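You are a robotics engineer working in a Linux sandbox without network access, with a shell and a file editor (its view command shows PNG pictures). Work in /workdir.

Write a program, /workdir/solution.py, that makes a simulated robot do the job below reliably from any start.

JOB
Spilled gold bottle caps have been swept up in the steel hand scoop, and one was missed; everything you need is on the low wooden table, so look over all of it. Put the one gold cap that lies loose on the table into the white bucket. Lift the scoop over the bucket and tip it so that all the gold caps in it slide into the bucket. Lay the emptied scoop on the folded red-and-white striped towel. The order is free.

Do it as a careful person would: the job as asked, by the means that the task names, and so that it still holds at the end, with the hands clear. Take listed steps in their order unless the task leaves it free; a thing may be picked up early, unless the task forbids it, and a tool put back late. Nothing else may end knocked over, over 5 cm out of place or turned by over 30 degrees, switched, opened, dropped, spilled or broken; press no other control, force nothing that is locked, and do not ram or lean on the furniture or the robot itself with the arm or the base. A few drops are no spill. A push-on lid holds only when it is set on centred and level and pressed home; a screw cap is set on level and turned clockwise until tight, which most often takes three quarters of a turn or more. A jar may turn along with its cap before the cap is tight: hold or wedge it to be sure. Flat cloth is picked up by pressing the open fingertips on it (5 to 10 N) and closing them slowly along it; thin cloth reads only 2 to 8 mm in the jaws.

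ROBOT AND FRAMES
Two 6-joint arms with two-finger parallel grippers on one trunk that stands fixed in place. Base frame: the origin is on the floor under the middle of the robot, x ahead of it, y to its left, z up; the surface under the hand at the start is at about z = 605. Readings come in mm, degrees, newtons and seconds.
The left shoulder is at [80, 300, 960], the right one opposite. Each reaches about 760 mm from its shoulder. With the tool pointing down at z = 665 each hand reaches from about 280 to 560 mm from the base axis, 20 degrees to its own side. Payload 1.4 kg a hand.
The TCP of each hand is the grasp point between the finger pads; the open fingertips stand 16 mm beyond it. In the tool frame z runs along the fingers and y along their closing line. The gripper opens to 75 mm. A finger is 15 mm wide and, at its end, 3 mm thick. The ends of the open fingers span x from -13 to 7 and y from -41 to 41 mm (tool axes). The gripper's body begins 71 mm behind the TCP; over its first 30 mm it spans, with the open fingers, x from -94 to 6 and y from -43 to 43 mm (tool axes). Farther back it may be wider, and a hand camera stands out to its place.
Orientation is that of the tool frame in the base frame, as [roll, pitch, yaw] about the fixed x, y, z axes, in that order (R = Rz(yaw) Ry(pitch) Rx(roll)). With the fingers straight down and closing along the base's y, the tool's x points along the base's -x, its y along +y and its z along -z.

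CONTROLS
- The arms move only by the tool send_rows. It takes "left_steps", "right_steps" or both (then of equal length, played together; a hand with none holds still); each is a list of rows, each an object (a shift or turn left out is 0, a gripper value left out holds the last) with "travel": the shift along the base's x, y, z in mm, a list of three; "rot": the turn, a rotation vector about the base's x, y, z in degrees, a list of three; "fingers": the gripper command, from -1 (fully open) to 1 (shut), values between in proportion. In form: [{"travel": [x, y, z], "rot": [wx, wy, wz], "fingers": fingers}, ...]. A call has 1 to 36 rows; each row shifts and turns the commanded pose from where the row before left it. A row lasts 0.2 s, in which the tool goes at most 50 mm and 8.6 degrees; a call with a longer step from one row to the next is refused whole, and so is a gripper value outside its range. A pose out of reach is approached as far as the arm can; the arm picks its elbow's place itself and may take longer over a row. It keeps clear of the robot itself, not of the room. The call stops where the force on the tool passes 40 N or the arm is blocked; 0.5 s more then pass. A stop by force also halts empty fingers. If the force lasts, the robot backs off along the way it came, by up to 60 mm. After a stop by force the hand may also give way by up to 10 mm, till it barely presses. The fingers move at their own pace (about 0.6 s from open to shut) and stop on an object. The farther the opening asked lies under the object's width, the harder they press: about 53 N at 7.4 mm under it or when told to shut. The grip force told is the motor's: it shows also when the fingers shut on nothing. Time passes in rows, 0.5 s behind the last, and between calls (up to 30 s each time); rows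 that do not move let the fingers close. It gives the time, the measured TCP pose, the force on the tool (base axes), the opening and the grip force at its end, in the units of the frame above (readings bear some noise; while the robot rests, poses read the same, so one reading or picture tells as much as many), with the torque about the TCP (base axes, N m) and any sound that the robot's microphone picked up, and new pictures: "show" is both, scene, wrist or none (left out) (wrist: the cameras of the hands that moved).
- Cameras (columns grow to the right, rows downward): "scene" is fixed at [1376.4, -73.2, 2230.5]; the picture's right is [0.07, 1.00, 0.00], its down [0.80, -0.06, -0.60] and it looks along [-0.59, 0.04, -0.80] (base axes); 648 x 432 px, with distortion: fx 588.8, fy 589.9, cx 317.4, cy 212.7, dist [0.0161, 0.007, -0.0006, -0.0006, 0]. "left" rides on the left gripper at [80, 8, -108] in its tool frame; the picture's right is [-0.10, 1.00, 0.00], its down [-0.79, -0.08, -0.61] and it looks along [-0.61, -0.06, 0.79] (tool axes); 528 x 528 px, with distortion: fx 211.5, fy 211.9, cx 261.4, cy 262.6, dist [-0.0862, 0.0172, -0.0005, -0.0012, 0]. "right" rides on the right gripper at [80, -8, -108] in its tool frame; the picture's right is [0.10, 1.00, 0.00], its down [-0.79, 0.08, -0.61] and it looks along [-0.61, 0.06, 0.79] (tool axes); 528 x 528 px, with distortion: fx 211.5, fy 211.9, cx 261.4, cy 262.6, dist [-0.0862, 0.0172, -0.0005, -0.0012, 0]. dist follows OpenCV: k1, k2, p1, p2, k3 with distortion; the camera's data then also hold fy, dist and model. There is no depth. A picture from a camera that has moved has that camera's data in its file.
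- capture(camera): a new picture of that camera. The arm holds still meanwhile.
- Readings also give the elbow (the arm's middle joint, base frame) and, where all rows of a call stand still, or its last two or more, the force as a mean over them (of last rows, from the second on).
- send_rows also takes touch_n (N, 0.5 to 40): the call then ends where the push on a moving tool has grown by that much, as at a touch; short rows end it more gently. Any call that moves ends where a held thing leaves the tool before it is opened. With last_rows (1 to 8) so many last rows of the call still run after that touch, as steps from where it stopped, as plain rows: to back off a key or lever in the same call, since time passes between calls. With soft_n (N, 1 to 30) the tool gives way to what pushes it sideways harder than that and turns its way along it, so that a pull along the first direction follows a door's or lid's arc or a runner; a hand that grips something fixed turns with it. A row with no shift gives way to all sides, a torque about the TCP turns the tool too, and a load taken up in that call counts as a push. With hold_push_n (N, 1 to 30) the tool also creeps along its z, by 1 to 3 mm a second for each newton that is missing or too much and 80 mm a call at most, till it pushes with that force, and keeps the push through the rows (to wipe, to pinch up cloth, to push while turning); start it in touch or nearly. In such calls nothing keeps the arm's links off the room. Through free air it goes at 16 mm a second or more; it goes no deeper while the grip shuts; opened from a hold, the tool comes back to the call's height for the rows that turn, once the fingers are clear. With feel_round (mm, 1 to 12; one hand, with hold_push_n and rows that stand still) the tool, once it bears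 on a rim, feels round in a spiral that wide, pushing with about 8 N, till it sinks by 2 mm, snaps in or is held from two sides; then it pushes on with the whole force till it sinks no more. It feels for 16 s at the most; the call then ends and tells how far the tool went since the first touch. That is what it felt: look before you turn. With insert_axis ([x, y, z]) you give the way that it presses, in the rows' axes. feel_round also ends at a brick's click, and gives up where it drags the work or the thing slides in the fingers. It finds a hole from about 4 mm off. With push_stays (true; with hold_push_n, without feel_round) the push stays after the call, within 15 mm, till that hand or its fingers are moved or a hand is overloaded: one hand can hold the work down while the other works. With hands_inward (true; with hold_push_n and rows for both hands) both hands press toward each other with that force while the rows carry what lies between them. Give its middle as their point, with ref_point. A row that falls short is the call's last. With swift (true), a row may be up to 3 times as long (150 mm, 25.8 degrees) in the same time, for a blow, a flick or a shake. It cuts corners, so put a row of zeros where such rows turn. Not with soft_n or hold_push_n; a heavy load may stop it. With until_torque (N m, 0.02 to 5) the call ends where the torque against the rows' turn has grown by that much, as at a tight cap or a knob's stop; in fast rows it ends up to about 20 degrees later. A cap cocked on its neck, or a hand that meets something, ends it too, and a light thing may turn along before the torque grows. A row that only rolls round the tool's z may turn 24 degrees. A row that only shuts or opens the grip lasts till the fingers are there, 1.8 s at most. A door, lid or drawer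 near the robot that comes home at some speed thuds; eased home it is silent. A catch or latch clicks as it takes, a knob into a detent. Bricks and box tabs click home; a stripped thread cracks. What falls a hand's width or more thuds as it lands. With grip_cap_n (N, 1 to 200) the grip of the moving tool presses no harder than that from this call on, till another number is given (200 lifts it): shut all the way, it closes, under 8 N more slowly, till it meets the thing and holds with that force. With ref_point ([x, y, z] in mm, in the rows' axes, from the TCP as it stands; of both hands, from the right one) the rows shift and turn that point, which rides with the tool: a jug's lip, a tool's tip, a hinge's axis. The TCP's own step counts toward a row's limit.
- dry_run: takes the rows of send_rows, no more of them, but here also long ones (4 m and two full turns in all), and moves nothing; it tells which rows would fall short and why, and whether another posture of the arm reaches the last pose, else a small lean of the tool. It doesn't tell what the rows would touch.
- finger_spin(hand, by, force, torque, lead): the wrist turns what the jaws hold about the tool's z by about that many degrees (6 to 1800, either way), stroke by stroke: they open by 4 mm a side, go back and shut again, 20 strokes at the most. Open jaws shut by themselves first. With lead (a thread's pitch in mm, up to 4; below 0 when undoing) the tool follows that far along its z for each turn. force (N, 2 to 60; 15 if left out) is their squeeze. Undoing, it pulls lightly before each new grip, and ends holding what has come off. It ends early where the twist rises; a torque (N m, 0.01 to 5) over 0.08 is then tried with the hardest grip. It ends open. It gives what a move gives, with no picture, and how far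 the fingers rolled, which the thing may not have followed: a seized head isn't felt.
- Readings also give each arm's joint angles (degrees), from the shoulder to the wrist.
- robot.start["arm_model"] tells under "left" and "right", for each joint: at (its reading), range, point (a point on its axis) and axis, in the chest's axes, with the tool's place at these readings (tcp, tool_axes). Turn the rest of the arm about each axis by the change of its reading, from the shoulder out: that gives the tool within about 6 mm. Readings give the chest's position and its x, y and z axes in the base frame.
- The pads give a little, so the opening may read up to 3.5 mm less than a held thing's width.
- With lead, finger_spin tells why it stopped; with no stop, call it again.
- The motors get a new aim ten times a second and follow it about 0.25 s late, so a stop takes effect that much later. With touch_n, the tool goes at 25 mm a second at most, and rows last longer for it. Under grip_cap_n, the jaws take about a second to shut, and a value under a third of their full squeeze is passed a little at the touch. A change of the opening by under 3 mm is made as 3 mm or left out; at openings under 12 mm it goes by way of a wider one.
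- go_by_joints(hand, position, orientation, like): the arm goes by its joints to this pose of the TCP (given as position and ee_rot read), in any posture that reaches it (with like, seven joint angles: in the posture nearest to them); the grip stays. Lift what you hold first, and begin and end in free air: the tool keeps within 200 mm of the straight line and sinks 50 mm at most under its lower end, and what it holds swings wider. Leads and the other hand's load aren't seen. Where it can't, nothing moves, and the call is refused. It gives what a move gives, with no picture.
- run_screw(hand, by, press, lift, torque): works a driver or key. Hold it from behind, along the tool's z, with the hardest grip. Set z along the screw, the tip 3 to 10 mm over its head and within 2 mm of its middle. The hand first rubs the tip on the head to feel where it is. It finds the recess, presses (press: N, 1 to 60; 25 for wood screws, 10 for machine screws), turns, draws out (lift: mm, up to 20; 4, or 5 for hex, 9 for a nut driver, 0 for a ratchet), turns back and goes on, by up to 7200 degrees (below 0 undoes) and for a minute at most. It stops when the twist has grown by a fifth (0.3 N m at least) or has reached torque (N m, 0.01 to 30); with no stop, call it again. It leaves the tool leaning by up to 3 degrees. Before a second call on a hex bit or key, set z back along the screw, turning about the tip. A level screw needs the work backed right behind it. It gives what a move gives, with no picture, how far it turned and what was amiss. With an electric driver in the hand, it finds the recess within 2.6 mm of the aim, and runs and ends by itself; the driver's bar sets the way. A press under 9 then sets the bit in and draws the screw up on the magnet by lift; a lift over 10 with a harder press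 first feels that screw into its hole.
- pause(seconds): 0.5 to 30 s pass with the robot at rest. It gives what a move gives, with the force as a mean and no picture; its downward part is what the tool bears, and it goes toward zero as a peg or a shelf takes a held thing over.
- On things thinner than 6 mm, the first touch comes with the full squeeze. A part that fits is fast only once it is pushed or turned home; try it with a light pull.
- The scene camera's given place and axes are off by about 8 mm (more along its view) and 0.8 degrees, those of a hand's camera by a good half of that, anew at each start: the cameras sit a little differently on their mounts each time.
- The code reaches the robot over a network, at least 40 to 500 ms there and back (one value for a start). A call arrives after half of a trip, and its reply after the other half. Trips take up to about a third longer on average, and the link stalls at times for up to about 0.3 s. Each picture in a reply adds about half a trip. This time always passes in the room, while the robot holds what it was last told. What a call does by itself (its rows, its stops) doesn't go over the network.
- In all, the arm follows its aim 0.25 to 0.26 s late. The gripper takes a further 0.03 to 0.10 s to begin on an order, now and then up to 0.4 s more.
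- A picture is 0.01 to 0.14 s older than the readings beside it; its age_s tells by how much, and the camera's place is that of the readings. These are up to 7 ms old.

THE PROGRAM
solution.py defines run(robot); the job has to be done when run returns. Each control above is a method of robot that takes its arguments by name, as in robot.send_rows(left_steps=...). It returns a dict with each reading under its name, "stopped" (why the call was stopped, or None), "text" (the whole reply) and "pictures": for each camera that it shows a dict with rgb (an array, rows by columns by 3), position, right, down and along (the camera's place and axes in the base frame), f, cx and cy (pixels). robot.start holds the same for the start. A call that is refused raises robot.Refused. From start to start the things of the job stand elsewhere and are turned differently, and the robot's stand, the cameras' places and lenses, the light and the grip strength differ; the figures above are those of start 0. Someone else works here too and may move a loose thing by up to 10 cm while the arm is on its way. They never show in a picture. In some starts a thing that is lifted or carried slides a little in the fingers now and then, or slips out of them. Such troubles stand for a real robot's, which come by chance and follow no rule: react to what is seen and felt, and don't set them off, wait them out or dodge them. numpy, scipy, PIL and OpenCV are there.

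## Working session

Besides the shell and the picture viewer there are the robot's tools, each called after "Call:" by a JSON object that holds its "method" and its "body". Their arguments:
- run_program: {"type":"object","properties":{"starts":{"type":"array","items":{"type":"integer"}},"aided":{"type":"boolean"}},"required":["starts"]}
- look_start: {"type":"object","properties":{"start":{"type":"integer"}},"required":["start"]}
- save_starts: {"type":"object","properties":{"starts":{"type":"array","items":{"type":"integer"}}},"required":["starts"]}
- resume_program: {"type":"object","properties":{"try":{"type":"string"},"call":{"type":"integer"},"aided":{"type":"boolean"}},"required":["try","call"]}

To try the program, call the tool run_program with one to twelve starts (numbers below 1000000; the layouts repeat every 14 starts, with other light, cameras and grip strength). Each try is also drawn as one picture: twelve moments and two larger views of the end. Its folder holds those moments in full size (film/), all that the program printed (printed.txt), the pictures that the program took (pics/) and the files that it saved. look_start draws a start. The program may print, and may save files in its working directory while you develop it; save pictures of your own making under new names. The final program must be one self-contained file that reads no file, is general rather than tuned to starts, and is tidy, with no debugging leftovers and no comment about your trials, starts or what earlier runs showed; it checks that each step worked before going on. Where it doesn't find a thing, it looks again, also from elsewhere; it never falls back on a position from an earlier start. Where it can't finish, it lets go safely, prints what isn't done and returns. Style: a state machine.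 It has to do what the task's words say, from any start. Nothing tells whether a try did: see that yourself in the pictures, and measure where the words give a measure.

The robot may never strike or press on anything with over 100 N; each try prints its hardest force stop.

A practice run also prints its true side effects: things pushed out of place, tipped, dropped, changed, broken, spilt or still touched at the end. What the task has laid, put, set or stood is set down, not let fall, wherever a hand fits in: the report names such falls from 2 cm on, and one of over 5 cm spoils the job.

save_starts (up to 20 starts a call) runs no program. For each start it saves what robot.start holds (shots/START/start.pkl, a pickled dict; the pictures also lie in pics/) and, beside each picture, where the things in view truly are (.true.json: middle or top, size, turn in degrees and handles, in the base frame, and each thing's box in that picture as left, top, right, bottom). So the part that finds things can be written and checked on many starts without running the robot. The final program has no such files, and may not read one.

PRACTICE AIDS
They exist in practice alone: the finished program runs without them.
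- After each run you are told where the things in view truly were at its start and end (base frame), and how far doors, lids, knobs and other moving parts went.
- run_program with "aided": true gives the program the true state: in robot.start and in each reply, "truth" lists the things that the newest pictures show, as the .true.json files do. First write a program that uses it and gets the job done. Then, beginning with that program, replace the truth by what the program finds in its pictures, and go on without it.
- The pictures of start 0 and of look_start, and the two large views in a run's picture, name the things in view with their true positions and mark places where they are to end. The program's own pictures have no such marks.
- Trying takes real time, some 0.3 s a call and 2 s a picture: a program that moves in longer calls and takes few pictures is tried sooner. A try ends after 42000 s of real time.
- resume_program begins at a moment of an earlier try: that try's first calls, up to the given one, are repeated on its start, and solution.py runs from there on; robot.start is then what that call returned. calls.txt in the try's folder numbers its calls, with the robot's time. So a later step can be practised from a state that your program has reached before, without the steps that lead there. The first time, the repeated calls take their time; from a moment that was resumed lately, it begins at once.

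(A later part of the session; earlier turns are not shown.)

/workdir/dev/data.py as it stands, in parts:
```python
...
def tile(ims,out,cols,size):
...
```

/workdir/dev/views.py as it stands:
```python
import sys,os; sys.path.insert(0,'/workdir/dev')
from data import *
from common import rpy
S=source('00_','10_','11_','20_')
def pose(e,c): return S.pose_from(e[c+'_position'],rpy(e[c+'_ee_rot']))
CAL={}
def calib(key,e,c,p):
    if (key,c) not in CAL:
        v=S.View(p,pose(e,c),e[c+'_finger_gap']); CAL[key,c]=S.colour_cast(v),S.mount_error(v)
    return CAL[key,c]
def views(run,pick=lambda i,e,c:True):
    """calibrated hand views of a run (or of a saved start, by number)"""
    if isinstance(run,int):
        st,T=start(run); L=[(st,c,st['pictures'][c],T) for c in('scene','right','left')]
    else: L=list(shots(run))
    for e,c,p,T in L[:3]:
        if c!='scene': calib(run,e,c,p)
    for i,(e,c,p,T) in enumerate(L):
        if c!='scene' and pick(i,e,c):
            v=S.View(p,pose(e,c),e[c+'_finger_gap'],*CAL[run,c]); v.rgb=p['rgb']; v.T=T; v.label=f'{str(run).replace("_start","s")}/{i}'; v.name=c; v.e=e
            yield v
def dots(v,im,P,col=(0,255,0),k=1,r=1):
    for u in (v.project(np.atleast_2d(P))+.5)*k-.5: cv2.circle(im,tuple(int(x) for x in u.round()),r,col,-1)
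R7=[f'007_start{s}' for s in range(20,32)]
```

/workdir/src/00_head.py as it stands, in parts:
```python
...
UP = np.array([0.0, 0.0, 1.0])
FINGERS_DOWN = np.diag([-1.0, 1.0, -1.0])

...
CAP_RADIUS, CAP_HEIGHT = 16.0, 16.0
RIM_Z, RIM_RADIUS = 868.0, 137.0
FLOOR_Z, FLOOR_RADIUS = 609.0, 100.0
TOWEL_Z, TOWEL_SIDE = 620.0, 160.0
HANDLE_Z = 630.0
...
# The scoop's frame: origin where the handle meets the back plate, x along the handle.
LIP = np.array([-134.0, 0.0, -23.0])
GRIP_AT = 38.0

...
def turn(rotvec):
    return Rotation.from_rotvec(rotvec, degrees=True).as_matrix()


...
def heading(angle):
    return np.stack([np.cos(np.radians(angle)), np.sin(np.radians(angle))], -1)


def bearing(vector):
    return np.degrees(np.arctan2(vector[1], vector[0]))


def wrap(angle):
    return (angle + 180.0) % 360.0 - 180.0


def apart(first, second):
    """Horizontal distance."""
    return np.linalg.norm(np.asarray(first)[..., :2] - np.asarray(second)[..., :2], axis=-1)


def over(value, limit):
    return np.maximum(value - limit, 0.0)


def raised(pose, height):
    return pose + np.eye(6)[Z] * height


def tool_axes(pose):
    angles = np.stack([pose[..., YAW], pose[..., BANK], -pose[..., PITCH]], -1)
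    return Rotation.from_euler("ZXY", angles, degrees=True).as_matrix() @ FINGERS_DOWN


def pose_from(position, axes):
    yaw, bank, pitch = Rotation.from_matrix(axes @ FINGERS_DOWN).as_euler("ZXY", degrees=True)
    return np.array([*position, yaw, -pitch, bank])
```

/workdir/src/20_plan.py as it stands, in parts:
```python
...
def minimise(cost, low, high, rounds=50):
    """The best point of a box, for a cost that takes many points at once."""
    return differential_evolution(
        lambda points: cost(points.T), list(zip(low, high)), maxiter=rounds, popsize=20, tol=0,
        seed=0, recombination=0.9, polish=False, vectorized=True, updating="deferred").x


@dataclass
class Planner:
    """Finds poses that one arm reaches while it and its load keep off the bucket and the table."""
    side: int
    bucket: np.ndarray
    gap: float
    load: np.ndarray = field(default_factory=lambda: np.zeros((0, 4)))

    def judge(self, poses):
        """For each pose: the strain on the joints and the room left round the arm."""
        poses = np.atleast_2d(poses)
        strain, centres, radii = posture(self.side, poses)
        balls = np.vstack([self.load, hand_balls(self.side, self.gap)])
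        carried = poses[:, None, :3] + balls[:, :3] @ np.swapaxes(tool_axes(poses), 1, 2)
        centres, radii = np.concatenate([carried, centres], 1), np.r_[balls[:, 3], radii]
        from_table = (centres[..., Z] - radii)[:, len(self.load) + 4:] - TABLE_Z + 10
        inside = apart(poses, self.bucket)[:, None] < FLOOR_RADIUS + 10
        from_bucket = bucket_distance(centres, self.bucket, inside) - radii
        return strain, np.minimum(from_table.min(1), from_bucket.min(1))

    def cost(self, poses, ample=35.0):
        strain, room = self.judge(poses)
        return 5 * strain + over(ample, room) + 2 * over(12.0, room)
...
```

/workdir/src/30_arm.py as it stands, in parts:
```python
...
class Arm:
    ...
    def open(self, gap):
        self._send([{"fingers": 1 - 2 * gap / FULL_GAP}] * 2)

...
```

```bash
cd /workdir && cat > src/10_see.py <<'E'
# ---------------------------------------------------------------- pictures

WOOD_TINT = np.array([0.145, 0.23])


class View:
    """A picture from a hand's camera, with maps of what in it is wood, gold, red and grey.

    Tints are logarithms of the ratios red to green and green to blue, less the camera's cast.
    """

    def __init__(self, picture, pose, gap, cast=0.0, mount_error=(0.0, 0.0, 0.0)):
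        self.pose, self.gap = pose.copy(), gap
        self.position = picture["position"] + tool_axes(pose) @ mount_error
        self.axes = np.transpose([picture["right"], picture["down"], picture["along"]])
        self.focal = np.array([picture["f"], picture.get("fy", picture["f"])])
        self.centre = np.array([picture["cx"], picture["cy"]])
        self.distortion = picture.get("dist", np.zeros(5))

        rgb = cv2.GaussianBlur(np.float32(picture["rgb"]), (0, 0), 0.8)
        self.logs = np.log(rgb + 10)
        self.tint = -np.diff(self.logs, axis=2) - cast
        reddish, yellowish = self.tint[..., 0], self.tint[..., 1]
        warmth = self.tint @ WOOD_TINT / (WOOD_TINT @ WOOD_TINT) + 0.35 * ramp(rgb[..., 0], 235, 252)
        brassy = yellowish - 1.6 * reddish
        self.wood = ramp(warmth, 0.35, 0.7) * ramp(brassy, 0.2, 0.1) * ramp(brassy, -0.3, -0.15)
        self.gold = ramp(brassy + over(yellowish, 0.45), 0.12, 0.28) * ramp(yellowish, 0.15, 0.3)
        self.red = ramp(reddish - abs(yellowish), 0.2, 0.4)
        self.grey = ramp(abs(self.tint).sum(2), 0.3, 0.15)

        self.clear = np.ones(self.wood.shape, np.float32)
        y = gap / 2
        finger = np.array([(7, y - 1, 17), (7, y + 4, 17), (7, y + 29, -55), (7, y + 29, -70),
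                           (-8, y - 1, 17), (-70, y - 1, -65)])
        body = np.array([(7, y + 27, -59), (7, 46, -82), (-30, 36, -150)])
        for part in finger, finger * MIRROR, np.vstack([body, body * MIRROR]):
            self.hide(from_tool(pose, part))

    def _stretch(self, flat):
        k1, k2, _, _, k3 = self.distortion
        square = np.minimum(flat[..., :1] ** 2 + flat[..., 1:] ** 2, 9)
        return 1 + square * (k1 + square * (k2 + square * k3))

    def project(self, points):
        local = (points - self.position) @ self.axes
        flat = local[..., :2] / np.maximum(local[..., 2:], 1.0)
        return self.centre + self.focal * flat * self._stretch(flat)

    def on_plane(self, pixels, z):
        """Where the pixels' rays meet the level plane at that height."""
        flat = distorted = (pixels - self.centre) / self.focal
        for _ in range(12):
            flat = distorted / self._stretch(flat)
        rays = flat @ self.axes[:, :2].T + self.axes[:, Z]
        return self.position + rays * (z - self.position[Z]) / np.minimum(rays[..., 2:], -1e-3)

    def sample(self, points, *maps):
        """How far the points are in sight, and the value of each map where they show."""
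        where = np.moveaxis(self.project(points), -1, 0)[::-1]
        return [ndimage.map_coordinates(each, where, order=1) for each in (self.clear, *maps)]

    def steps(self, points, normals, width, *maps):
        """How much each map falls from inside an outline to outside it; zero where out of sight."""
        sight, *values = self.sample(np.stack([points - width * normals, points + width * normals]), *maps)
        return [(inner - outer) * sight.prod(0) for inner, outer in values]

    def share(self, points, feature):
        """The mean of a map over those of the points that are in sight."""
        sight, values = self.sample(points, feature)
        return (sight * values).sum() / max(sight.sum(), 1)

    def silhouette(self, points):
        mask = np.zeros(self.clear.shape, np.uint8)
        return cv2.fillConvexPoly(mask, cv2.convexHull(np.int32(self.project(points).round())), 1) > 0

    def hide(self, points):
        self.clear[self.silhouette(points)] = 0


def colour_cast(view):
    """What the camera adds to every tint, judged from the table's wood."""
    tints = view.tint[(abs(view.tint - [0.2, 0.3]) < 0.2).all(2) & (view.logs.min(2) > 4)]
    wood = WOOD_TINT
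    for _ in range(3):
        woody = tints[tints.sum(1) > wood.sum() - 0.15]
        wood = np.median(woody, 0) if len(woody) > 2000 else wood
    return wood - WOOD_TINT


def mount_error(view):
    """How far the camera is from its stated place on the hand, judged from the dark fingers."""
    y = view.gap / 2
    points, normals = outline(
        [[(-31.5, y, -22.5), (-6.5, y, 14.5), (5.5, y, 14.5), (5.5, y + 2.7, 14.5),
          (5.5, y + 7.5, -11.5), (5.5, y + 17, -34)]], facing=(0.5, 0, -0.87), spacing=3)
    normals = normals @ tool_axes(view.pose).T
    backdrop = np.minimum(view.logs.max(2) + abs(view.tint).sum(2), 5.3)
    view.clear[:] = 1

    def cost(errors):
        shifted = from_tool(view.pose, points - errors[:, None])
        return 2e-4 * (errors ** 2).sum(1) + sum(
            np.tanh(view.steps(shifted, normals, width, backdrop)[0]).mean(1) for width in (0.8, 2.5))

    trials = grid(*[np.arange(-18, 19, 3.0)] * 3)
    rough = trials[cost(trials).argmin()]
    return minimise(cost, rough - 7, rough + 7, rounds=25)


E
cat > src/11_find.py <<'E'
# ---------------------------------------------------------------- finding things

CELL = 3.0
CHART = np.stack(np.meshgrid(np.arange(150, 850, CELL), np.arange(-600, 600, CELL), indexing="ij"), -1)

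SCOOP_OUTLINE = outline(
    [[(86, 0, 7), (79, 8, 7), (62, 9, 5), (25, 7, 1), (8, 7, 1)],
     [(0, 12, 14), (0, 33, 14), (-50, 36, 13), (-75, 37, 9), (-95, 36.5, 1), (-110, 34, -8),
      (-122, 24, -15), (-130, 9, -21), (-130, 0, -21)]], facing=UP, spacing=5)
TOWEL_OUTLINE = outline([[(80, 0, 0), (80, 80, 0), (-80, 80, 0), (-80, 0, 0)]], facing=UP, spacing=6)


def from_above(view, feature, z):
    """How far each cell of the chart is in sight, and the map's value there."""
    return view.sample(np.dstack([CHART, np.full(CHART.shape[:2], z)]), feature)


def best_match(chart, points, weights, yaws):
    """The x, y and yaw at which weighted points gather most from a chart."""
    bins = (np.arange(-50, 52) - 0.5) * CELL
    scores = []
    for yaw in yaws:
        x, y, _ = turn(yaw * UP) @ points.T
        kernel = np.histogram2d(x, y, bins, weights=weights)[0]
        scores.append(cv2.filter2D(np.float32(chart), -1, kernel, borderType=cv2.BORDER_CONSTANT))
    index, row, column = np.unravel_index(np.argmax(scores), np.shape(scores))
    return np.r_[CHART[row, column], yaws[index]]


def bucket_shape(bucket, margin=0.0):
    return np.r_[bucket, 0] + np.vstack([circle(RIM_RADIUS + margin, RIM_Z), circle(FLOOR_RADIUS + margin, FLOOR_Z)])


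def find_bucket(view):
    """The x and y of the bucket's axis, from its white rim as seen from above."""
    rim, normals = circle(RIM_RADIUS, 0), circle(1, 0)
    white = view.logs.min(2) + 0.5 * view.grey

    def falls(centres, width):
        return np.tanh(2 * view.steps(centres[:, None] + rim, normals, width, white)[0])

    def cost(centres):
        return 2e-4 * (centres[:, Z] - RIM_Z) ** 2 - falls(centres, 1.5).mean(1) - falls(centres, 4).mean(1)

    trials = np.r_[view.pose[:2], RIM_Z] + grid(*[np.arange(-280, 281, 7.0)] * 2, [0])
    rough = trials[falls(trials, 10).sum(1).argmax()]
    centre = minimise(cost, rough - 18, rough + 18, rounds=25)
    inside = centre + np.vstack([circle(radius, 0) for radius in (40, 80, 120)])
    if (falls(centre[None], 4) > 0.3).mean() > 0.5 and view.share(inside, view.grey) > 0.85:
        return centre[:2]
    return None


def find_caps(view, z):
    """The middles of the gold patches that have the size of a cap lying at that height."""
    labels, _ = ndimage.label(cv2.morphologyEx(np.uint8(view.gold > 0.5), cv2.MORPH_OPEN, np.ones((3, 3))))
    cap = np.vstack([circle(CAP_RADIUS, sign * CAP_HEIGHT / 2) for sign in (-1, 1)])
    caps = []
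    for index, box in enumerate(ndimage.find_objects(labels), 1):
        pixels = np.argwhere(labels[box] == index)[:, ::-1] + [box[1].start, box[0].start]
        if len(pixels) < 30 or view.clear[box].mean() < 0.3:
            continue
        seen = cv2.moments(cv2.convexHull(np.float32(view.on_plane(pixels, z)[:, :2])))
        middle = np.array([seen["m10"] / seen["m00"], seen["m01"] / seen["m00"], z])
        if apart(middle, view.position) > 4 * (view.position[Z] - z):
            continue
        due = cv2.contourArea(cv2.convexHull(np.float32(view.on_plane(view.project(middle + cap), z)[:, :2])))
        if 0.45 < seen["m00"] / due < 2.6:
            caps.append(middle)
    return caps


def scoop_fit(view, frames):
    """How well the scoop's outline, put into each frame, follows edges in the picture."""
    points, normals = (each @ np.swapaxes(frames.axes, -1, -2) for each in SCOOP_OUTLINE)
    points = points + frames.origin[..., None, :]
    maps = 2 * view.logs.mean(2), 6 * view.tint[..., 1], 4 * view.tint[..., 0]
    return np.mean([np.tanh(np.linalg.norm(view.steps(points, normals, width, *maps), axis=0))
                    for width in (1.0, 2.5)], axis=(0, -1))


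E
python - <<'E'
p='/workdir/src/00_head.py'; s=open(p).read()
s=s.replace('''FINGERS_DOWN = np.diag''','''MIRROR = np.array([1.0, -1.0, 1.0])
FINGERS_DOWN = np.diag''')
s=s.replace('''def raised(''','''def ramp(value, low, high):
    return np.clip((value - low) / (high - low), 0.0, 1.0)


def grid(*ranges):
    return np.stack(np.meshgrid(*ranges, indexing="ij"), -1).reshape(-1, len(ranges))


def circle(radius, z, count=48):
    return np.c_[radius * heading(np.arange(count) * 360 / count), np.full(count, z)]


def outline(chains, facing, spacing):
    """Points and outward normals along counter-clockwise chains of corners, and their mirror image."""
    points, normals = [], []
    for chain in map(np.array, chains):
        for start, edge in zip(chain, np.diff(chain, axis=0)):
            count = int(np.ceil(np.linalg.norm(edge) / spacing))
            normal = np.cross(edge, facing)
            points += [start + edge * (index + 0.5) / count for index in range(count)]
            normals += [normal / np.linalg.norm(normal)] * count
    return tuple(np.vstack([each, each * MIRROR]) for each in (points, normals))


def raised(''')
s=s.replace('''def pose_from(''','''def from_tool(pose, points):
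    return pose[:3] + points @ tool_axes(pose).T


def pose_from(''')
s+='''@dataclass
class Frame:
    """Where the scoop is, or many such places at once: in the base frame or in the tool frame."""
    origin: np.ndarray
    axes: np.ndarray

    def place(self, points):
        return self.origin + points @ self.axes.T

    def moved(self, changes):
        """Shifted and turned about the gripped point, along and about its own axes."""
        axes = self.axes @ turn(changes[..., 3:])
        return Frame(self.place(GRIP + changes[..., :3]) - axes @ GRIP, axes)

    def in_tool(self, pose):
        return Frame((self.origin - pose[:3]) @ tool_axes(pose), tool_axes(pose).T @ self.axes)

    def in_base(self, pose):
        return Frame(from_tool(pose, self.origin), tool_axes(pose) @ self.axes)


'''
s=s.replace('''LIP = np.array([-134.0, 0.0, -23.0])
GRIP_AT = 38.0''','''LIP = np.array([-130.0, 0.0, -22.0])
GRIP = np.array([42.0, 0.0, 0.0])''')
open(p,'w').write(s)
E
cat > /tmp/a.py <<'E'
import sys,time; sys.path.insert(0,'/workdir/dev')
from views import *
from multiprocessing import Pool
def f(r):
    b=[];c_=[];fp=[]
    for v in views(r):
        i=v.label.split('/')[1]
        if v.pose[2]>850:
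            x=S.find_bucket(v)
            if x is not None: b.append(f"{i}:{(x-v.T['bucket']['centre'][:2]).round(0)}")
        sc=np.array(v.T['scoop']['centre'])
        for x in S.find_caps(v,613):
            d=min((x-t for t in v.T['caps'] or [[0,0,0]]),key=np.linalg.norm)
            near=min(np.linalg.norm(v.project(x)-v.project(np.array(t,float))) for t in v.T['caps'] or [[0,0,0]])
            if int(i)<8 and v.name=='right' and x[1]<0: c_.append(f"{i}:{d[:2].round(0)}")
            elif near>30 and not(v.name=='left' and 21<int(i)<40): fp.append(f"{i}:{x[:2].round(0)}")
    return f"{r} {CAL[r,'left'][1].round(0)} B {' '.join(b)}\n   C {' '.join(c_)}   FP {' '.join(fp)}".replace('.','')
with Pool() as p:
    for x in p.map(f,R7): print(x)
E
time python /tmp/a.py
```

```text
007_start20 [-5 17 -0] B 3:[-18   7] 10:[-19   7] 12:[ -1 -16] 21:[6 9]
   C 1:[-14  19] 4:[-1 16] 5:[ 4 15] 6:[ 4 15] 7:[ 6 14]   FP 
007_start21 [  4 -10  -1] B 3:[-14  16] 10:[-13  16] 11:[-20   0] 12:[ 3 -8] 21:[-15  -1]
   C 1:[ 3 27] 4:[13 18] 5:[11 13] 6:[10 13] 7:[10 13]   FP 40:[316  89]
007_start22 [ 18   0 -11] B 3:[-17   3] 10:[-18   4] 12:[ -3 -12] 20:[-24   3] 21:[-29  17]
   C 1:[-18  16] 4:[-12  15] 5:[-8 14] 6:[-8 15] 7:[-8 14]   FP 
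007_start23 [ -7 -11  -0] B 3:[ -7 -15] 10:[ -7 -16] 11:[  7 -14] 12:[20 15] 21:[-17  -6]
   C 1:[-8 -9] 4:[-14  -0] 5:[-13  -4] 6:[-13  -5] 7:[-12  -7]   FP 
007_start24 [ -7 -17   4] B 21:[-13 -15]
   C 1:[ 15 -17] 3:[19 -0] 4:[17 -9] 5:[13  1] 6:[14  3] 7:[14  5]   FP 14:[612 -14] 16:[609 -11] 17:[631 -32] 18:[627 -32] 21:[533 213]
007_start25 [-1 16  4] B 3:[10 -9] 10:[11 -9] 11:[12 -3] 12:[12 -1] 21:[-5 15]
   C 1:[ -0 -18] 4:[-13 -10] 5:[-11  -5] 6:[-11  -4] 7:[-11  -1]   FP 40:[341  96]
007_start26 [ 1 10  3] B 3:[-0 20] 10:[-1 20] 11:[-8 16] 12:[-10  13] 19:[-4 -0] 21:[ 2 16]
   C 1:[16 14] 3:[20 29] 4:[10 14] 5:[ 2 14] 6:[ 1 14] 7:[-1 14]   FP 40:[339 102]
007_start27 [ 4 14  4] B 3:[11  5] 10:[11  4] 11:[ 8 20] 19:[ 7 18] 21:[4 3]
   C 1:[12 -3] 4:[  9 -10] 5:[  3 -12] 6:[  2 -13] 7:[  0 -12]   FP 
007_start28 [-5 11  4] B 3:[  3 -10] 10:[  3 -10] 11:[11 -5] 12:[13 -3] 19:[12 18] 21:[9 9]
   C 1:[  5 -12] 4:[  2 -14] 5:[  0 -13] 6:[  1 -14] 7:[ -1 -13]   FP 
007_start29 [  3 -12  -5] B 3:[-12  10] 10:[-13  10] 20:[-28   5] 21:[-17 -15] 29:[-24  16] 34:[-28   7]
   C 1:[-10  18] 3:[-2  6] 4:[-2 15] 5:[ 2 14] 6:[ 2 13] 7:[ 2 13]   FP 
007_start30 [-2 10  1] B 3:[-12   4] 10:[-12   4] 12:[ 8 -7] 19:[  4 -14] 21:[5 2]
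   C 1:[-6  5] 4:[3 9] 5:[ 4 12] 6:[ 4 13] 7:[ 4 13]   FP 
007_start31 [-3 14  1] B 3:[-3 15] 10:[-3 15] 11:[  1 -16] 20:[-5 -7] 21:[-3 16]
   C 1:[-2 11] 4:[-1 12] 5:[-5 15] 6:[-6 17] 7:[ 0 15]   FP 8:[ 307 -287]
real	0m21.358s
user	0m38.944s
sys	0m1.628s
```

```bash
cd /workdir && sed -i 's/facing=(0.5, 0, -0.87)/facing=(-0.5, 0, 0.87)/' src/10_see.py && cp /tmp/a.py dev/t_find.py && time python /tmp/a.py
```

```text
007_start20 [-4  1 -0] B 3:[-7 -4] 10:[-8 -4] 21:[-4 -4]
   C 1:[-11   4] 4:[-6  2] 5:[-2  0] 6:[-2  0] 7:[-1  0]   FP 
007_start21 [-3  1  6] B 3:[-5  5] 10:[-6  5] 11:[-6  2] 12:[8 5] 19:[0 3] 21:[-1  2]
   C 1:[ 6 14] 4:[3 8] 5:[1 2] 6:[1 2] 7:[1 1]   FP 40:[315 104]
007_start22 [-9 -1 -0] B 3:[-7 -6] 10:[-8 -5] 12:[-2  3] 21:[-7 -2]
   C 1:[-13   4] 4:[-7  1] 5:[-3  1] 6:[-2  1] 7:[-2  1]   FP 
007_start23 [-5  0  3] B 3:[-6  2] 10:[-6  3] 11:[-7 -5] 12:[9 3] 21:[-11   3]
   C 1:[-6  5] 4:[1 3] 5:[1 0] 6:[1 0] 7:[ 2 -1]   FP 
007_start24 [ 1  0 -0] B 10:[-2  6] 19:[13 17] 21:[-11   4]
   C 1:[17 -6] 3:[18 13] 4:[ 8 -0] 5:[4 9] 6:[ 4 10] 7:[ 4 12]   FP 
007_start25 [-7  1  9] B 3:[-2 -5] 10:[-1 -4] 11:[-1 -6] 12:[ 1 -6] 20:[ -8 -18] 21:[-6 -2] 29:[-12 -24]
   C 1:[-7 -7] 4:[-4 -4] 5:[-2  0] 6:[-2  1] 7:[-1  3]   FP 
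007_start26 [ 4 -2  3] B 3:[2 7] 10:[1 7] 11:[1 7] 12:[1 6] 19:[4 9] 21:[-8  7]
   C 1:[17  2] 3:[24 13] 4:[9 1] 5:[4 2] 6:[2 2] 7:[1 1]   FP 
007_start27 [ 5  1 -3] B 3:[-1  4] 10:[-3  8] 11:[6 9] 19:[5 7] 21:[-7 -6]
   C 1:[7 6] 4:[5 1] 5:[ 1 -2] 6:[ 0 -2] 7:[-1 -2]   FP 
007_start28 [2 0 3] B 3:[-2  1] 10:[-4  5] 11:[-4  2] 12:[-3  1] 19:[2 4] 21:[-2  4]
   C 1:[4 4] 4:[2 3] 5:[-0  3] 6:[-0  3] 7:[-2  3]   FP 
007_start29 [ 2 -0 -3] B 3:[-5 -2] 10:[-5 -2] 20:[-24  -4] 21:[-9 -7] 29:[-23   0] 34:[-25  -4]
   C 1:[-9  5] 3:[ 5 -4] 4:[-6  2] 5:[-2  1] 6:[-2  0] 7:[-2 -0]   FP 
007_start30 [-2 -7  4] B 3:[-2 -2] 10:[-2 -2] 12:[11  4] 21:[ -2 -12]
   C 1:[-0 -6] 4:[-0 -3] 5:[-0  0] 6:[-0  0] 7:[0 1]   FP 
007_start31 [-2  2 11] B 3:[ 1 -2] 10:[ 1 -1] 20:[ -1 -18] 21:[-10   5]
   C 1:[ 2 -7] 4:[ 1 -5] 5:[ 0 -2] 6:[-0 -1] 7:[1 0]   FP 
real	0m22.280s
user	0m40.563s
sys	0m1.613s
```

```bash
cd /workdir && cat > /tmp/a.py <<'E'
import sys,time; sys.path.insert(0,'/workdir/dev')
from views import *
from multiprocessing import Pool
def fb(view):
    circle=S.circle; RIM_Z=868
    rim, normals = circle(137, 0), circle(1, 0)
    white = view.logs.min(2) + 0.5 * view.grey
    def falls(centres, width):
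        return np.tanh(2 * view.steps(centres[:, None] + rim, normals, width, white)[0])
    def cost(centres):
        return 2e-4 * (centres[:, 2] - RIM_Z) ** 2 - falls(centres, 1.5).mean(1) - falls(centres, 4).mean(1)
    trials = np.r_[view.pose[:2], RIM_Z] + S.grid(*[np.arange(-280, 281, 7.0)] * 2, [0])
    rough = trials[falls(trials, 10).sum(1).argmax()]
    centre = S.minimise(cost, rough - 18, rough + 18, rounds=25)
    inside = centre + np.vstack([circle(radius, 0) for radius in (40, 80, 120)])
    f=falls(centre[None],4)[0]
    return centre,(f>0.3).mean(),(f>0.15).mean(),view.sample(centre+rim)[0].mean(),view.share(inside,view.grey),view.share(inside,view.logs.min(2))
def f(r):
    o=[]
    for v in views(r):
        if v.pose[2]>850:
            c,*q=fb(v); o.append([int(r[-2:]),int(v.label.split('/')[1]),v.gap,S.apart(c,v.T['bucket']['centre']),c[2]-868,*q])
    return o
with Pool() as p: A=np.vstack(p.map(f,R7))
ok=A[:,3]<35; held=(A[:,2]>10)&(A[:,2]<25)
print('true, free'); T=A[ok&~held&np.isin(A[:,1],(3,10,11,19,21))]; print(T[np.argsort(T[:,6])][:12]); print(T[np.argsort(T[:,8])][:3],len(T))
print('missed'); print(A[~ok&~held&np.isin(A[:,1],(3,10,11,19,21))])
print('false'); F=A[~ok]; print(F[np.argsort(-F[:,6])][:14])
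print('park', A[np.isin(A[:,1],(20,))])
E
time python /tmp/a.py
```

```text
true, free
[[ 24.   11.   31.6  10.6 -10.3   0.4   0.4   0.8   1.    5. ]
 [ 22.   19.   42.4   6.6   1.8   0.5   0.5   0.6   1.    5.1]
 [ 22.   11.   31.6   6.2   1.9   0.5   0.5   0.6   0.9   4.9]
 [ 20.   19.   41.8   6.4   1.2   0.5   0.5   0.6   1.    4.9]
 [ 23.   19.   41.6   2.5   3.7   0.5   0.5   0.6   1.    5.1]
 [ 29.   19.   41.8   4.3  -0.7   0.5   0.5   0.6   1.    5.1]
 [ 30.   19.   42.2   4.    5.    0.5   0.5   0.6   1.    5.1]
 [ 20.   11.   31.7   6.1   0.9   0.5   0.5   0.6   0.9   4.8]
 [ 31.   19.   41.7   7.7   6.9   0.5   0.5   0.6   1.    5.2]
 [ 29.   11.   31.8   4.7   0.1   0.5   0.5   0.6   0.9   4.9]
 [ 25.   19.   41.5   4.5   4.2   0.5   0.5   0.7   1.    4.9]
 [ 31.   11.    0.   13.2  -2.1   0.5   0.5   0.7   1.    5.2]]
[[23.  10.  31.6  6.7  3.   0.6  0.6  0.9  0.9  4.8]
 [28.  11.  31.4  4.1  6.9  0.6  0.7  0.8  0.9  4.8]
 [28.  10.  31.4  6.4  8.7  0.9  0.9  0.9  0.9  4.8]] 60
missed
[]
false
[[ 31.   33.   20.7 286.8   7.1   0.5   0.5   1.    0.7   4.9]
 [ 23.   33.   21.2 256.5   7.8   0.4   0.4   1.    1.    5. ]
 [ 31.   31.   20.7 203.8  -4.6   0.2   0.4   0.9   0.7   5. ]
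 [ 22.   33.   21.2 191.3  -7.8   0.2   0.4   1.    0.7   4.8]
 [ 31.   30.   20.7 239.2  -7.6   0.3   0.4   0.8   0.4   4.9]
 [ 25.   33.   21.1 303.5   7.3   0.3   0.4   1.    1.    5.1]
 [ 21.   33.   20.7 167.2  -1.4   0.3   0.4   1.    1.    5.3]
 [ 24.   31.   21.1 170.7  -2.4   0.3   0.4   0.8   0.9   5. ]
 [ 24.   32.   21.1 272.4  -8.4   0.4   0.4   1.    1.    5. ]
 [ 26.   36.   20.7  37.8  -4.8   0.4   0.4   0.5   0.9   5.2]
 [ 21.   28.   21.  220.7  -7.4   0.3   0.4   0.7   0.3   4.7]
 [ 27.   33.   21.1 192.8  -0.    0.3   0.4   1.    0.8   5.1]
 [ 20.   33.   21.2 195.1   1.2   0.2   0.4   1.    0.7   4.9]
 [ 26.   31.   20.7 257.3   0.2   0.2   0.4   0.9   0.8   4.8]]
park [[ 20.   20.   41.8  18.4   2.7   0.4   0.5   0.5   1.    5.1]
 [ 21.   20.   41.7 209.8   1.6   0.2   0.3   0.8   0.7   5.1]
 [ 22.   20.   42.4  18.5   1.1   0.5   0.5   0.6   1.    5.2]
 [ 23.   20.   41.6  21.3   8.3   0.4   0.5   0.5   1.    5.2]
 [ 24.   20.   41.5  22.9   8.7   0.2   0.3   0.5   1.    5.3]
 [ 25.   20.   41.5  20.1 -11.    0.6   0.6   0.6   1.    5.2]
 [ 26.   20.   41.4  14.2  14.3   0.3   0.4   0.6   1.    5.3]
 [ 27.   20.   41.6  10.3   0.4   0.4   0.4   0.7   1.    5.2]
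 [ 28.   20.   42.5  20.8   3.    0.3   0.4   0.6   1.    5.2]
 [ 29.   20.   41.8  24.3   2.9   0.7   0.7   0.7   1.    5.3]
 [ 30.   20.   42.2  32.8   0.5   0.5   0.6   0.7   1.    5.4]
 [ 31.   20.   41.7  17.5  -3.1   0.5   0.5   0.5   1.    5.4]]
real	0m24.117s
user	0m42.966s
sys	0m1.685s
```

```bash
cd /workdir && python - <<'E'
p='/workdir/src/11_find.py'; s=open(p).read()
s=s.replace('''    if (falls(centre[None], 4) > 0.3).mean() > 0.5 and view.share(inside, view.grey) > 0.85:
        return centre[:2]
    return None
''','''    needed = max(0.38, 0.52 * view.sample(centre + rim)[0].mean())
    if (falls(centre[None], 4) > 0.2).mean() > needed and view.share(inside, view.grey) > 0.8:
        return centre[:2]
    return None
''')
s=s[:s.index('def scoop_fit')]
s+='''def scoop_steps(view, frames, width, *maps):
    points, normals = (each @ np.swapaxes(frames.axes, -1, -2) for each in SCOOP_OUTLINE)
    return view.steps(points + frames.origin[..., None, :], normals, width, *maps)


def fit_scoop(view, guess, play, spread, rounds):
    """The frame near the guess in which the scoop's outline best follows the picture's edges.

    Play and spread give the greatest and the usual change; also returns how sharp the edges are.
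    """
    maps = 2 * view.logs.mean(2), 6 * view.tint[..., 1], 4 * view.tint[..., 0]

    def sharpness(frames):
        return np.mean([np.tanh(np.linalg.norm(scoop_steps(view, frames, width, *maps), axis=0))
                        for width in (1.0, 2.5)], axis=(0, -1))

    def cost(changes):
        frames = guess.moved(changes)
        return (0.003 * ((changes / spread) ** 2).sum(1) - sharpness(frames)
                + 0.3 * scoop_steps(view, frames, 4, view.wood)[0].mean(1))

    frame = guess.moved(minimise(cost, -np.array(play), play, rounds))
    return frame, sharpness(frame)


def find_scoop(view):
    """The frame of the scoop as it lies, from the shape it cuts out of the wood."""
    points, normals = SCOOP_OUTLINE
    sight, coloured = from_above(view, np.maximum(view.wood, view.red), HANDLE_Z + 5)
    weights = np.where(points[:, X] >= 0, 2.0, 1.0)
    x, y, yaw = best_match(sight * (coloured - 0.5), np.vstack([points + 7 * normals, points - 5 * normals]),
                           np.r_[weights, -weights], np.arange(-180, 180, 6))
    rough = Frame(np.array([x, y, HANDLE_Z]), turn(yaw * UP))
    frame, sharpness = fit_scoop(view, rough, [14, 9, 0, 0, 0, 8], [20, 20, 1, 1, 1, 20], rounds=25)
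    return frame, sharpness, scoop_steps(view, frame, 4, view.wood)[0]


def find_towel(view):
    """The x, y and yaw of the square of red stripes."""
    sight, red = from_above(view, view.red, TOWEL_Z)
    stripes = sight * red > 0.5
    disc = cv2.getStructuringElement(cv2.MORPH_ELLIPSE, (15, 15))
    cloth = cv2.morphologyEx(np.uint8(stripes), cv2.MORPH_CLOSE, disc)
    wood = from_above(view, view.wood, TOWEL_Z)[1]
    square = grid(*[np.linspace(-0.48, 0.48, 40) * TOWEL_SIDE] * 2, [0])
    x, y, yaw = best_match(sight * np.where(cloth, 1, -0.3 - wood), square, None, np.arange(-45, 45, 6))
    surface = [x, y, TOWEL_Z] + square @ turn(yaw * UP).T
    return np.array([x, y, yaw]), view.sample(surface)[0].mean(), view.share(surface, view.red), view.share(surface, view.grey)


'''
s=s.replace('''TOWEL_OUTLINE = outline([[(80, 0, 0), (80, 80, 0), (-80, 80, 0), (-80, 0, 0)]], facing=UP, spacing=6)
''','')
open(p,'w').write(s)
E
cat > /tmp/a.py <<'E'
import sys,time; sys.path.insert(0,'/workdir/dev')
from views import *
np.set_printoptions(precision=2,suppress=True,linewidth=220)
from multiprocessing import Pool
P=S.SCOOP_OUTLINE[0]
def f(r):
    o=[];w=[]
    for v in views(r):
        i=int(v.label.split('/')[1]); t=v.T['scoop']; O=np.array(t['centre'][:2])+21*S.heading(t['yaw'])
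        if not 10<v.gap<25 and i<40:
            fr,sh,st=S.find_scoop(v); ha=P[:,0]>1
            o.append([int(r[-2:]),i,*(fr.origin[:2]-O),S.wrap(S.bearing(fr.axes[:,0])-t['yaw']),sh,-st[ha&(P[:,1]>0)].mean(),-st[ha&(P[:,1]<0)].mean(),-st[~ha].mean()])
        if not 10<v.gap<25:
            x,*q=S.find_towel(v); w.append([int(r[-2:]),i,*(x[:2]-v.T['towel']['centre'][:2]),x[2],*q])
    return o,w
with Pool() as p: R=p.map(f,R7)
A=np.vstack([r[0] for r in R]); W=np.vstack([r[1] for r in R])
ok=(np.hypot(A[:,2],A[:,3])<45)&(abs(A[:,4])<20)
for i in (2,22,23,24,25):
    X=A[A[:,1]==i]; print(i,ok[A[:,1]==i].sum(),'mean',X.mean(0)[2:5],'sd',X.std(0)[2:5],'min',X.min(0)[5:])
F=A[~ok]; print(F[np.argsort(-F[:,5])][:6]); print(F[np.argsort(-F[:,6:8].min(1))][:6])
ok=np.hypot(W[:,2],W[:,3])<45
for i in (1,2,3,21,22,40,41):
    X=W[W[:,1]==i]; print(i,ok[W[:,1]==i].sum(),'mean',X.mean(0)[2:5],'sd',X.std(0)[2:5],'min',X.min(0)[5:],X.max(0)[5:])
F=W[~ok]; print(F[np.argsort(-F[:,5]*F[:,6])][:8])
E
time python /tmp/a.py
```

```text
2 12 mean [-6.63 -1.26 -0.62] sd [7.59 3.75 2.24] min [0.49 0.87 0.64 0.51]
22 12 mean [ 0.27  2.59 -0.73] sd [3.36 3.53 2.28] min [0.43 0.99 0.96 0.19]
23 12 mean [-2.79  0.95 -1.67] sd [2.69 1.66 2.19] min [0.59 0.85 0.86 0.49]
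24 12 mean [-0.69  3.81 -1.24] sd [2.22 1.92 2.12] min [0.44 0.94 0.83 0.21]
25 12 mean [-0.89  4.23 -1.97] sd [1.95 1.42 2.15] min [0.42 0.87 0.88 0.17]
[[  28.      1.   -124.54 -204.05   -5.84    0.41    0.04   -0.06    0.02]
 [  30.      5.    344.56 -455.69  170.09    0.41    0.83    0.6     0.01]
 [  30.      6.    338.08 -458.09  168.13    0.41    0.81    0.45   -0.03]
 [  23.      1.   -120.64 -191.13 -179.69    0.41    0.08    0.05    0.01]
 [  30.      9.    359.34 -459.75  169.91    0.41    0.87    0.58   -0.  ]
 [  20.     20.   -144.23 -196.9  -173.24    0.4     0.11    0.09    0.01]]
[[  24.      7.    -41.89 -474.98 -113.22    0.22    0.79    0.77    0.  ]
 [  30.      4.    374.89 -454.34  173.13    0.36    0.86    0.75   -0.  ]
 [  24.     11.    129.53 -438.51  169.94    0.21    0.71    0.85   -0.04]
 [  30.      5.    344.56 -455.69  170.09    0.41    0.83    0.6     0.01]
 [  30.      9.    359.34 -459.75  169.91    0.41    0.87    0.58   -0.  ]
 [  21.      4.    315.22 -414.55  -17.17    0.25    0.54    0.93    0.01]]
1 12 mean [-1.5 -4.   0.5] sd [15.44 17.16  3.84] min [0.37 0.16 0.57] [1.   0.28 0.66]
2 12 mean [-10.    2.5  -1.5] sd [11.17  8.43  3.57] min [1.   0.26 0.56] [1.   0.3  0.61]
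3 3 mean [-63.    3.5  -4. ] sd [46.8  15.3   2.24] min [0.58 0.13 0.68] [1.   0.23 0.81]
21 11 mean [37.   24.75 -1.5 ] sd [122.06  60.73   5.55] min [0. 0. 0.] [0.38 0.72 0.62]
22 12 mean [-3.25  3.25 -1.5 ] sd [ 5.64 11.05  2.6 ] min [0.09 0.28 0.58] [0.45 0.3  0.64]
40 9 mean [-26.18  -4.64  -2.45] sd [48.74 10.65  8.27] min [0.08 0.14 0.61] [0.96 0.2  0.79]
41 11 mean [-9.82 -2.45 -0.82] sd [11.83  7.75  3.86] min [1.   0.13 0.63] [1.   0.16 0.77]
[[ 23.     3.   -66.    20.    -9.     0.58   0.23   0.68]
 [ 29.    10.   -82.   -19.    -3.     0.7    0.19   0.69]
 [ 29.     3.   -85.   -19.    -3.     0.7    0.19   0.69]
 [ 23.    10.   -69.    23.    -9.     0.55   0.24   0.67]
 [ 26.    10.   -69.     6.    -3.     0.78   0.16   0.73]
 [ 26.     3.   -69.     6.    -3.     0.75   0.17   0.73]
 [ 22.    10.   -94.    -6.    -3.     0.76   0.16   0.76]
 [ 25.     3.   -78.   -15.    -3.     0.63   0.19   0.68]]
real	1m17.735s
user	2m29.975s
sys	0m1.649s
```

```bash
cd /workdir && cat > /tmp/a.py <<'E'
import sys,time; sys.path.insert(0,'/workdir/dev')
from views import *
from multiprocessing import Pool
P=S.SCOOP_OUTLINE[0]
def f(r):
    o=[];ims=[];hold=None
    for v in views(r,lambda i,e,c:c=='left' and i>=25):
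        i=int(v.label.split('/')[1]); t=v.T['scoop']
        if i==25:
            hold=S.find_scoop(v)[0].in_tool(v.pose); g=hold.place(S.GRIP); hold.origin[1]-=g[1]; first=hold
        elif 10<v.gap<25 and i in(26,27,28,36,37,38):
            t0=time.time()
            hold,sh=S.fit_scoop(v,hold,[12,3,8,25,25,12],[4,1.5,3,8,8,4],70)
            b=hold.in_base(v.pose); d=np.array(t['handles'][0])-t['centre']; 
            tp=np.degrees(np.arctan2(d[2],np.hypot(*d[:2])))-3.5; ep=np.degrees(np.arcsin(b.axes[2,0]))
            o.append(f"{i}: pitch {ep:.0f}/{tp:.0f} tilt {np.degrees(np.arccos(b.axes[2,2])):.0f}/{t['tilt']} yaw {S.bearing(b.axes[:,0])-S.bearing(d):.0f} {sh:.2f}")
            if r[-2:] in('20','26','29') and i in (28,36,37,38):
                im=v.rgb.copy(); dots(v,im,b.place(P),(255,0,255),r=2); ims.append((v.label,im))
    return r[-2:]+' '+' | '.join(o),ims
with Pool() as p: R=p.map(f,R7)
for r in R: print(r[0])
tile(sum([r[1] for r in R],[]),'/tmp/s.png',4,440)
E
cp /tmp/a.py dev/t_hold.py; rm -f /tmp/s.png; time python /tmp/a.py
```

```text
20 26: pitch 0/-1 tilt 0/1 yaw -1 0.00 | 27: pitch 1/-3 tilt 1/3 yaw 11 0.09 | 28: pitch 2/-4 tilt 6/10 yaw 1 0.26 | 36: pitch 5/-3 tilt 9/10 yaw -1 0.25 | 37: pitch 17/21 tilt 17/22 yaw 4 0.04 | 38: pitch 9/22 tilt 9/23 yaw -2 0.02
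21 26: pitch -0/0 tilt 0/0 yaw -2 0.00 | 27: pitch 6/-4 tilt 8/5 yaw 4 0.11 | 28: pitch 4/-7 tilt 8/11 yaw 2 0.04 | 36: pitch 5/-3 tilt 10/10 yaw -0 0.02 | 37: pitch 7/4 tilt 20/6 yaw 10 0.20 | 38: pitch -2/6 tilt 23/7 yaw 2 0.05
22 26: pitch 0/-1 tilt 0/1 yaw -0 0.00 | 27: pitch 8/-4 tilt 9/4 yaw 9 0.06 | 28: pitch 8/-4 tilt 16/11 yaw 0 0.14 | 36: pitch 15/-3 tilt 20/10 yaw 1 0.06 | 37: pitch 19/2 tilt 20/2 yaw -3 0.01 | 38: pitch 18/3 tilt 19/3 yaw -3 0.00
23 26: pitch 0/-1 tilt 0/2 yaw -2 0.00 | 27: pitch -6/-4 tilt 6/5 yaw -3 0.00 | 28: pitch -3/-5 tilt 19/19 yaw -1 0.20 | 36: pitch 2/-4 tilt 21/19 yaw -4 0.19 | 37: pitch 6/2 tilt 6/2 yaw -5 0.00 | 38: pitch 6/2 tilt 7/2 yaw -5 0.00
24 26: pitch -0/-1 tilt 0/5 yaw 2 0.00 | 27: pitch -6/-7 tilt 6/8 yaw 2 0.00 | 28: pitch -6/-1 tilt 19/18 yaw -1 0.00 | 36: pitch -5/1 tilt 18/21 yaw -1 0.00 | 37: pitch 0/10 tilt 0/11 yaw 0 0.00 | 38: pitch 0/10 tilt 1/11 yaw -0 0.00
25 26: pitch -0/0 tilt 0/1 yaw -3 0.00 | 27: pitch -6/-3 tilt 6/3 yaw -4 0.00 | 28: pitch -0/-4 tilt 11/15 yaw -3 0.13 | 36: pitch 2/-2 tilt 13/14 yaw -8 0.08 | 37: pitch 5/4 tilt 6/4 yaw -8 0.00 | 38: pitch 6/4 tilt 6/4 yaw -8 0.00
26 26: pitch 0/-0 tilt 0/0 yaw -1 0.00 | 27: pitch -5/-4 tilt 5/4 yaw -2 0.00 | 28: pitch -4/-7 tilt 19/24 yaw -5 0.02 | 36: pitch -5/-6 tilt 18/24 yaw -6 0.01 | 37: pitch -1/5 tilt 2/8 yaw -6 0.00 | 38: pitch -1/4 tilt 1/9 yaw -6 0.00
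27 26: pitch 0/-0 tilt 0/0 yaw -6 0.00 | 27: pitch 9/0 tilt 10/1 yaw 6 0.11 | 28: pitch 2/2 tilt 9/12 yaw 2 0.07 | 36: pitch 4/2 tilt 11/12 yaw 2 0.05 | 37: pitch 8/7 tilt 8/7 yaw -1 0.02 | 38: pitch 9/8 tilt 9/8 yaw -3 0.01
28 26: pitch 0/0 tilt 0/0 yaw -8 0.00
29 26: pitch -0/0 tilt 0/9 yaw -16 0.00 | 27: pitch -12/-5 tilt 13/10 yaw -18 0.10 | 28: pitch 0/-6 tilt 6/23 yaw -23 0.17 | 36: pitch 9/-5 tilt 15/21 yaw -28 0.12 | 37: pitch 13/1 tilt 13/8 yaw -31 0.03 | 38: pitch 14/2 tilt 14/9 yaw -32 0.01
30 26: pitch 0/-0 tilt 0/1 yaw -5 0.00 | 27: pitch -6/-1 tilt 9/4 yaw -6 0.12 | 28: pitch -7/-0 tilt 17/9 yaw -9 0.01 | 36: pitch -7/3 tilt 16/12 yaw -7 0.02 | 37: pitch -2/12 tilt 5/13 yaw -6 0.01 | 38: pitch 1/12 tilt 6/14 yaw -4 0.00
31 26: pitch 0/0 tilt 0/0 yaw -2 0.00 | 27: pitch -23/4 tilt 23/4 yaw -14 0.08 | 28: pitch -10/1 tilt 24/23 yaw -30 0.08 | 36: pitch -3/3 tilt 24/24 yaw -33 0.09 | 37: pitch -6/10 tilt 8/10 yaw -27 0.01 | 38: pitch -6/11 tilt 9/11 yaw -28 0.01
real	0m32.549s
user	0m57.419s
sys	0m0.684s
```

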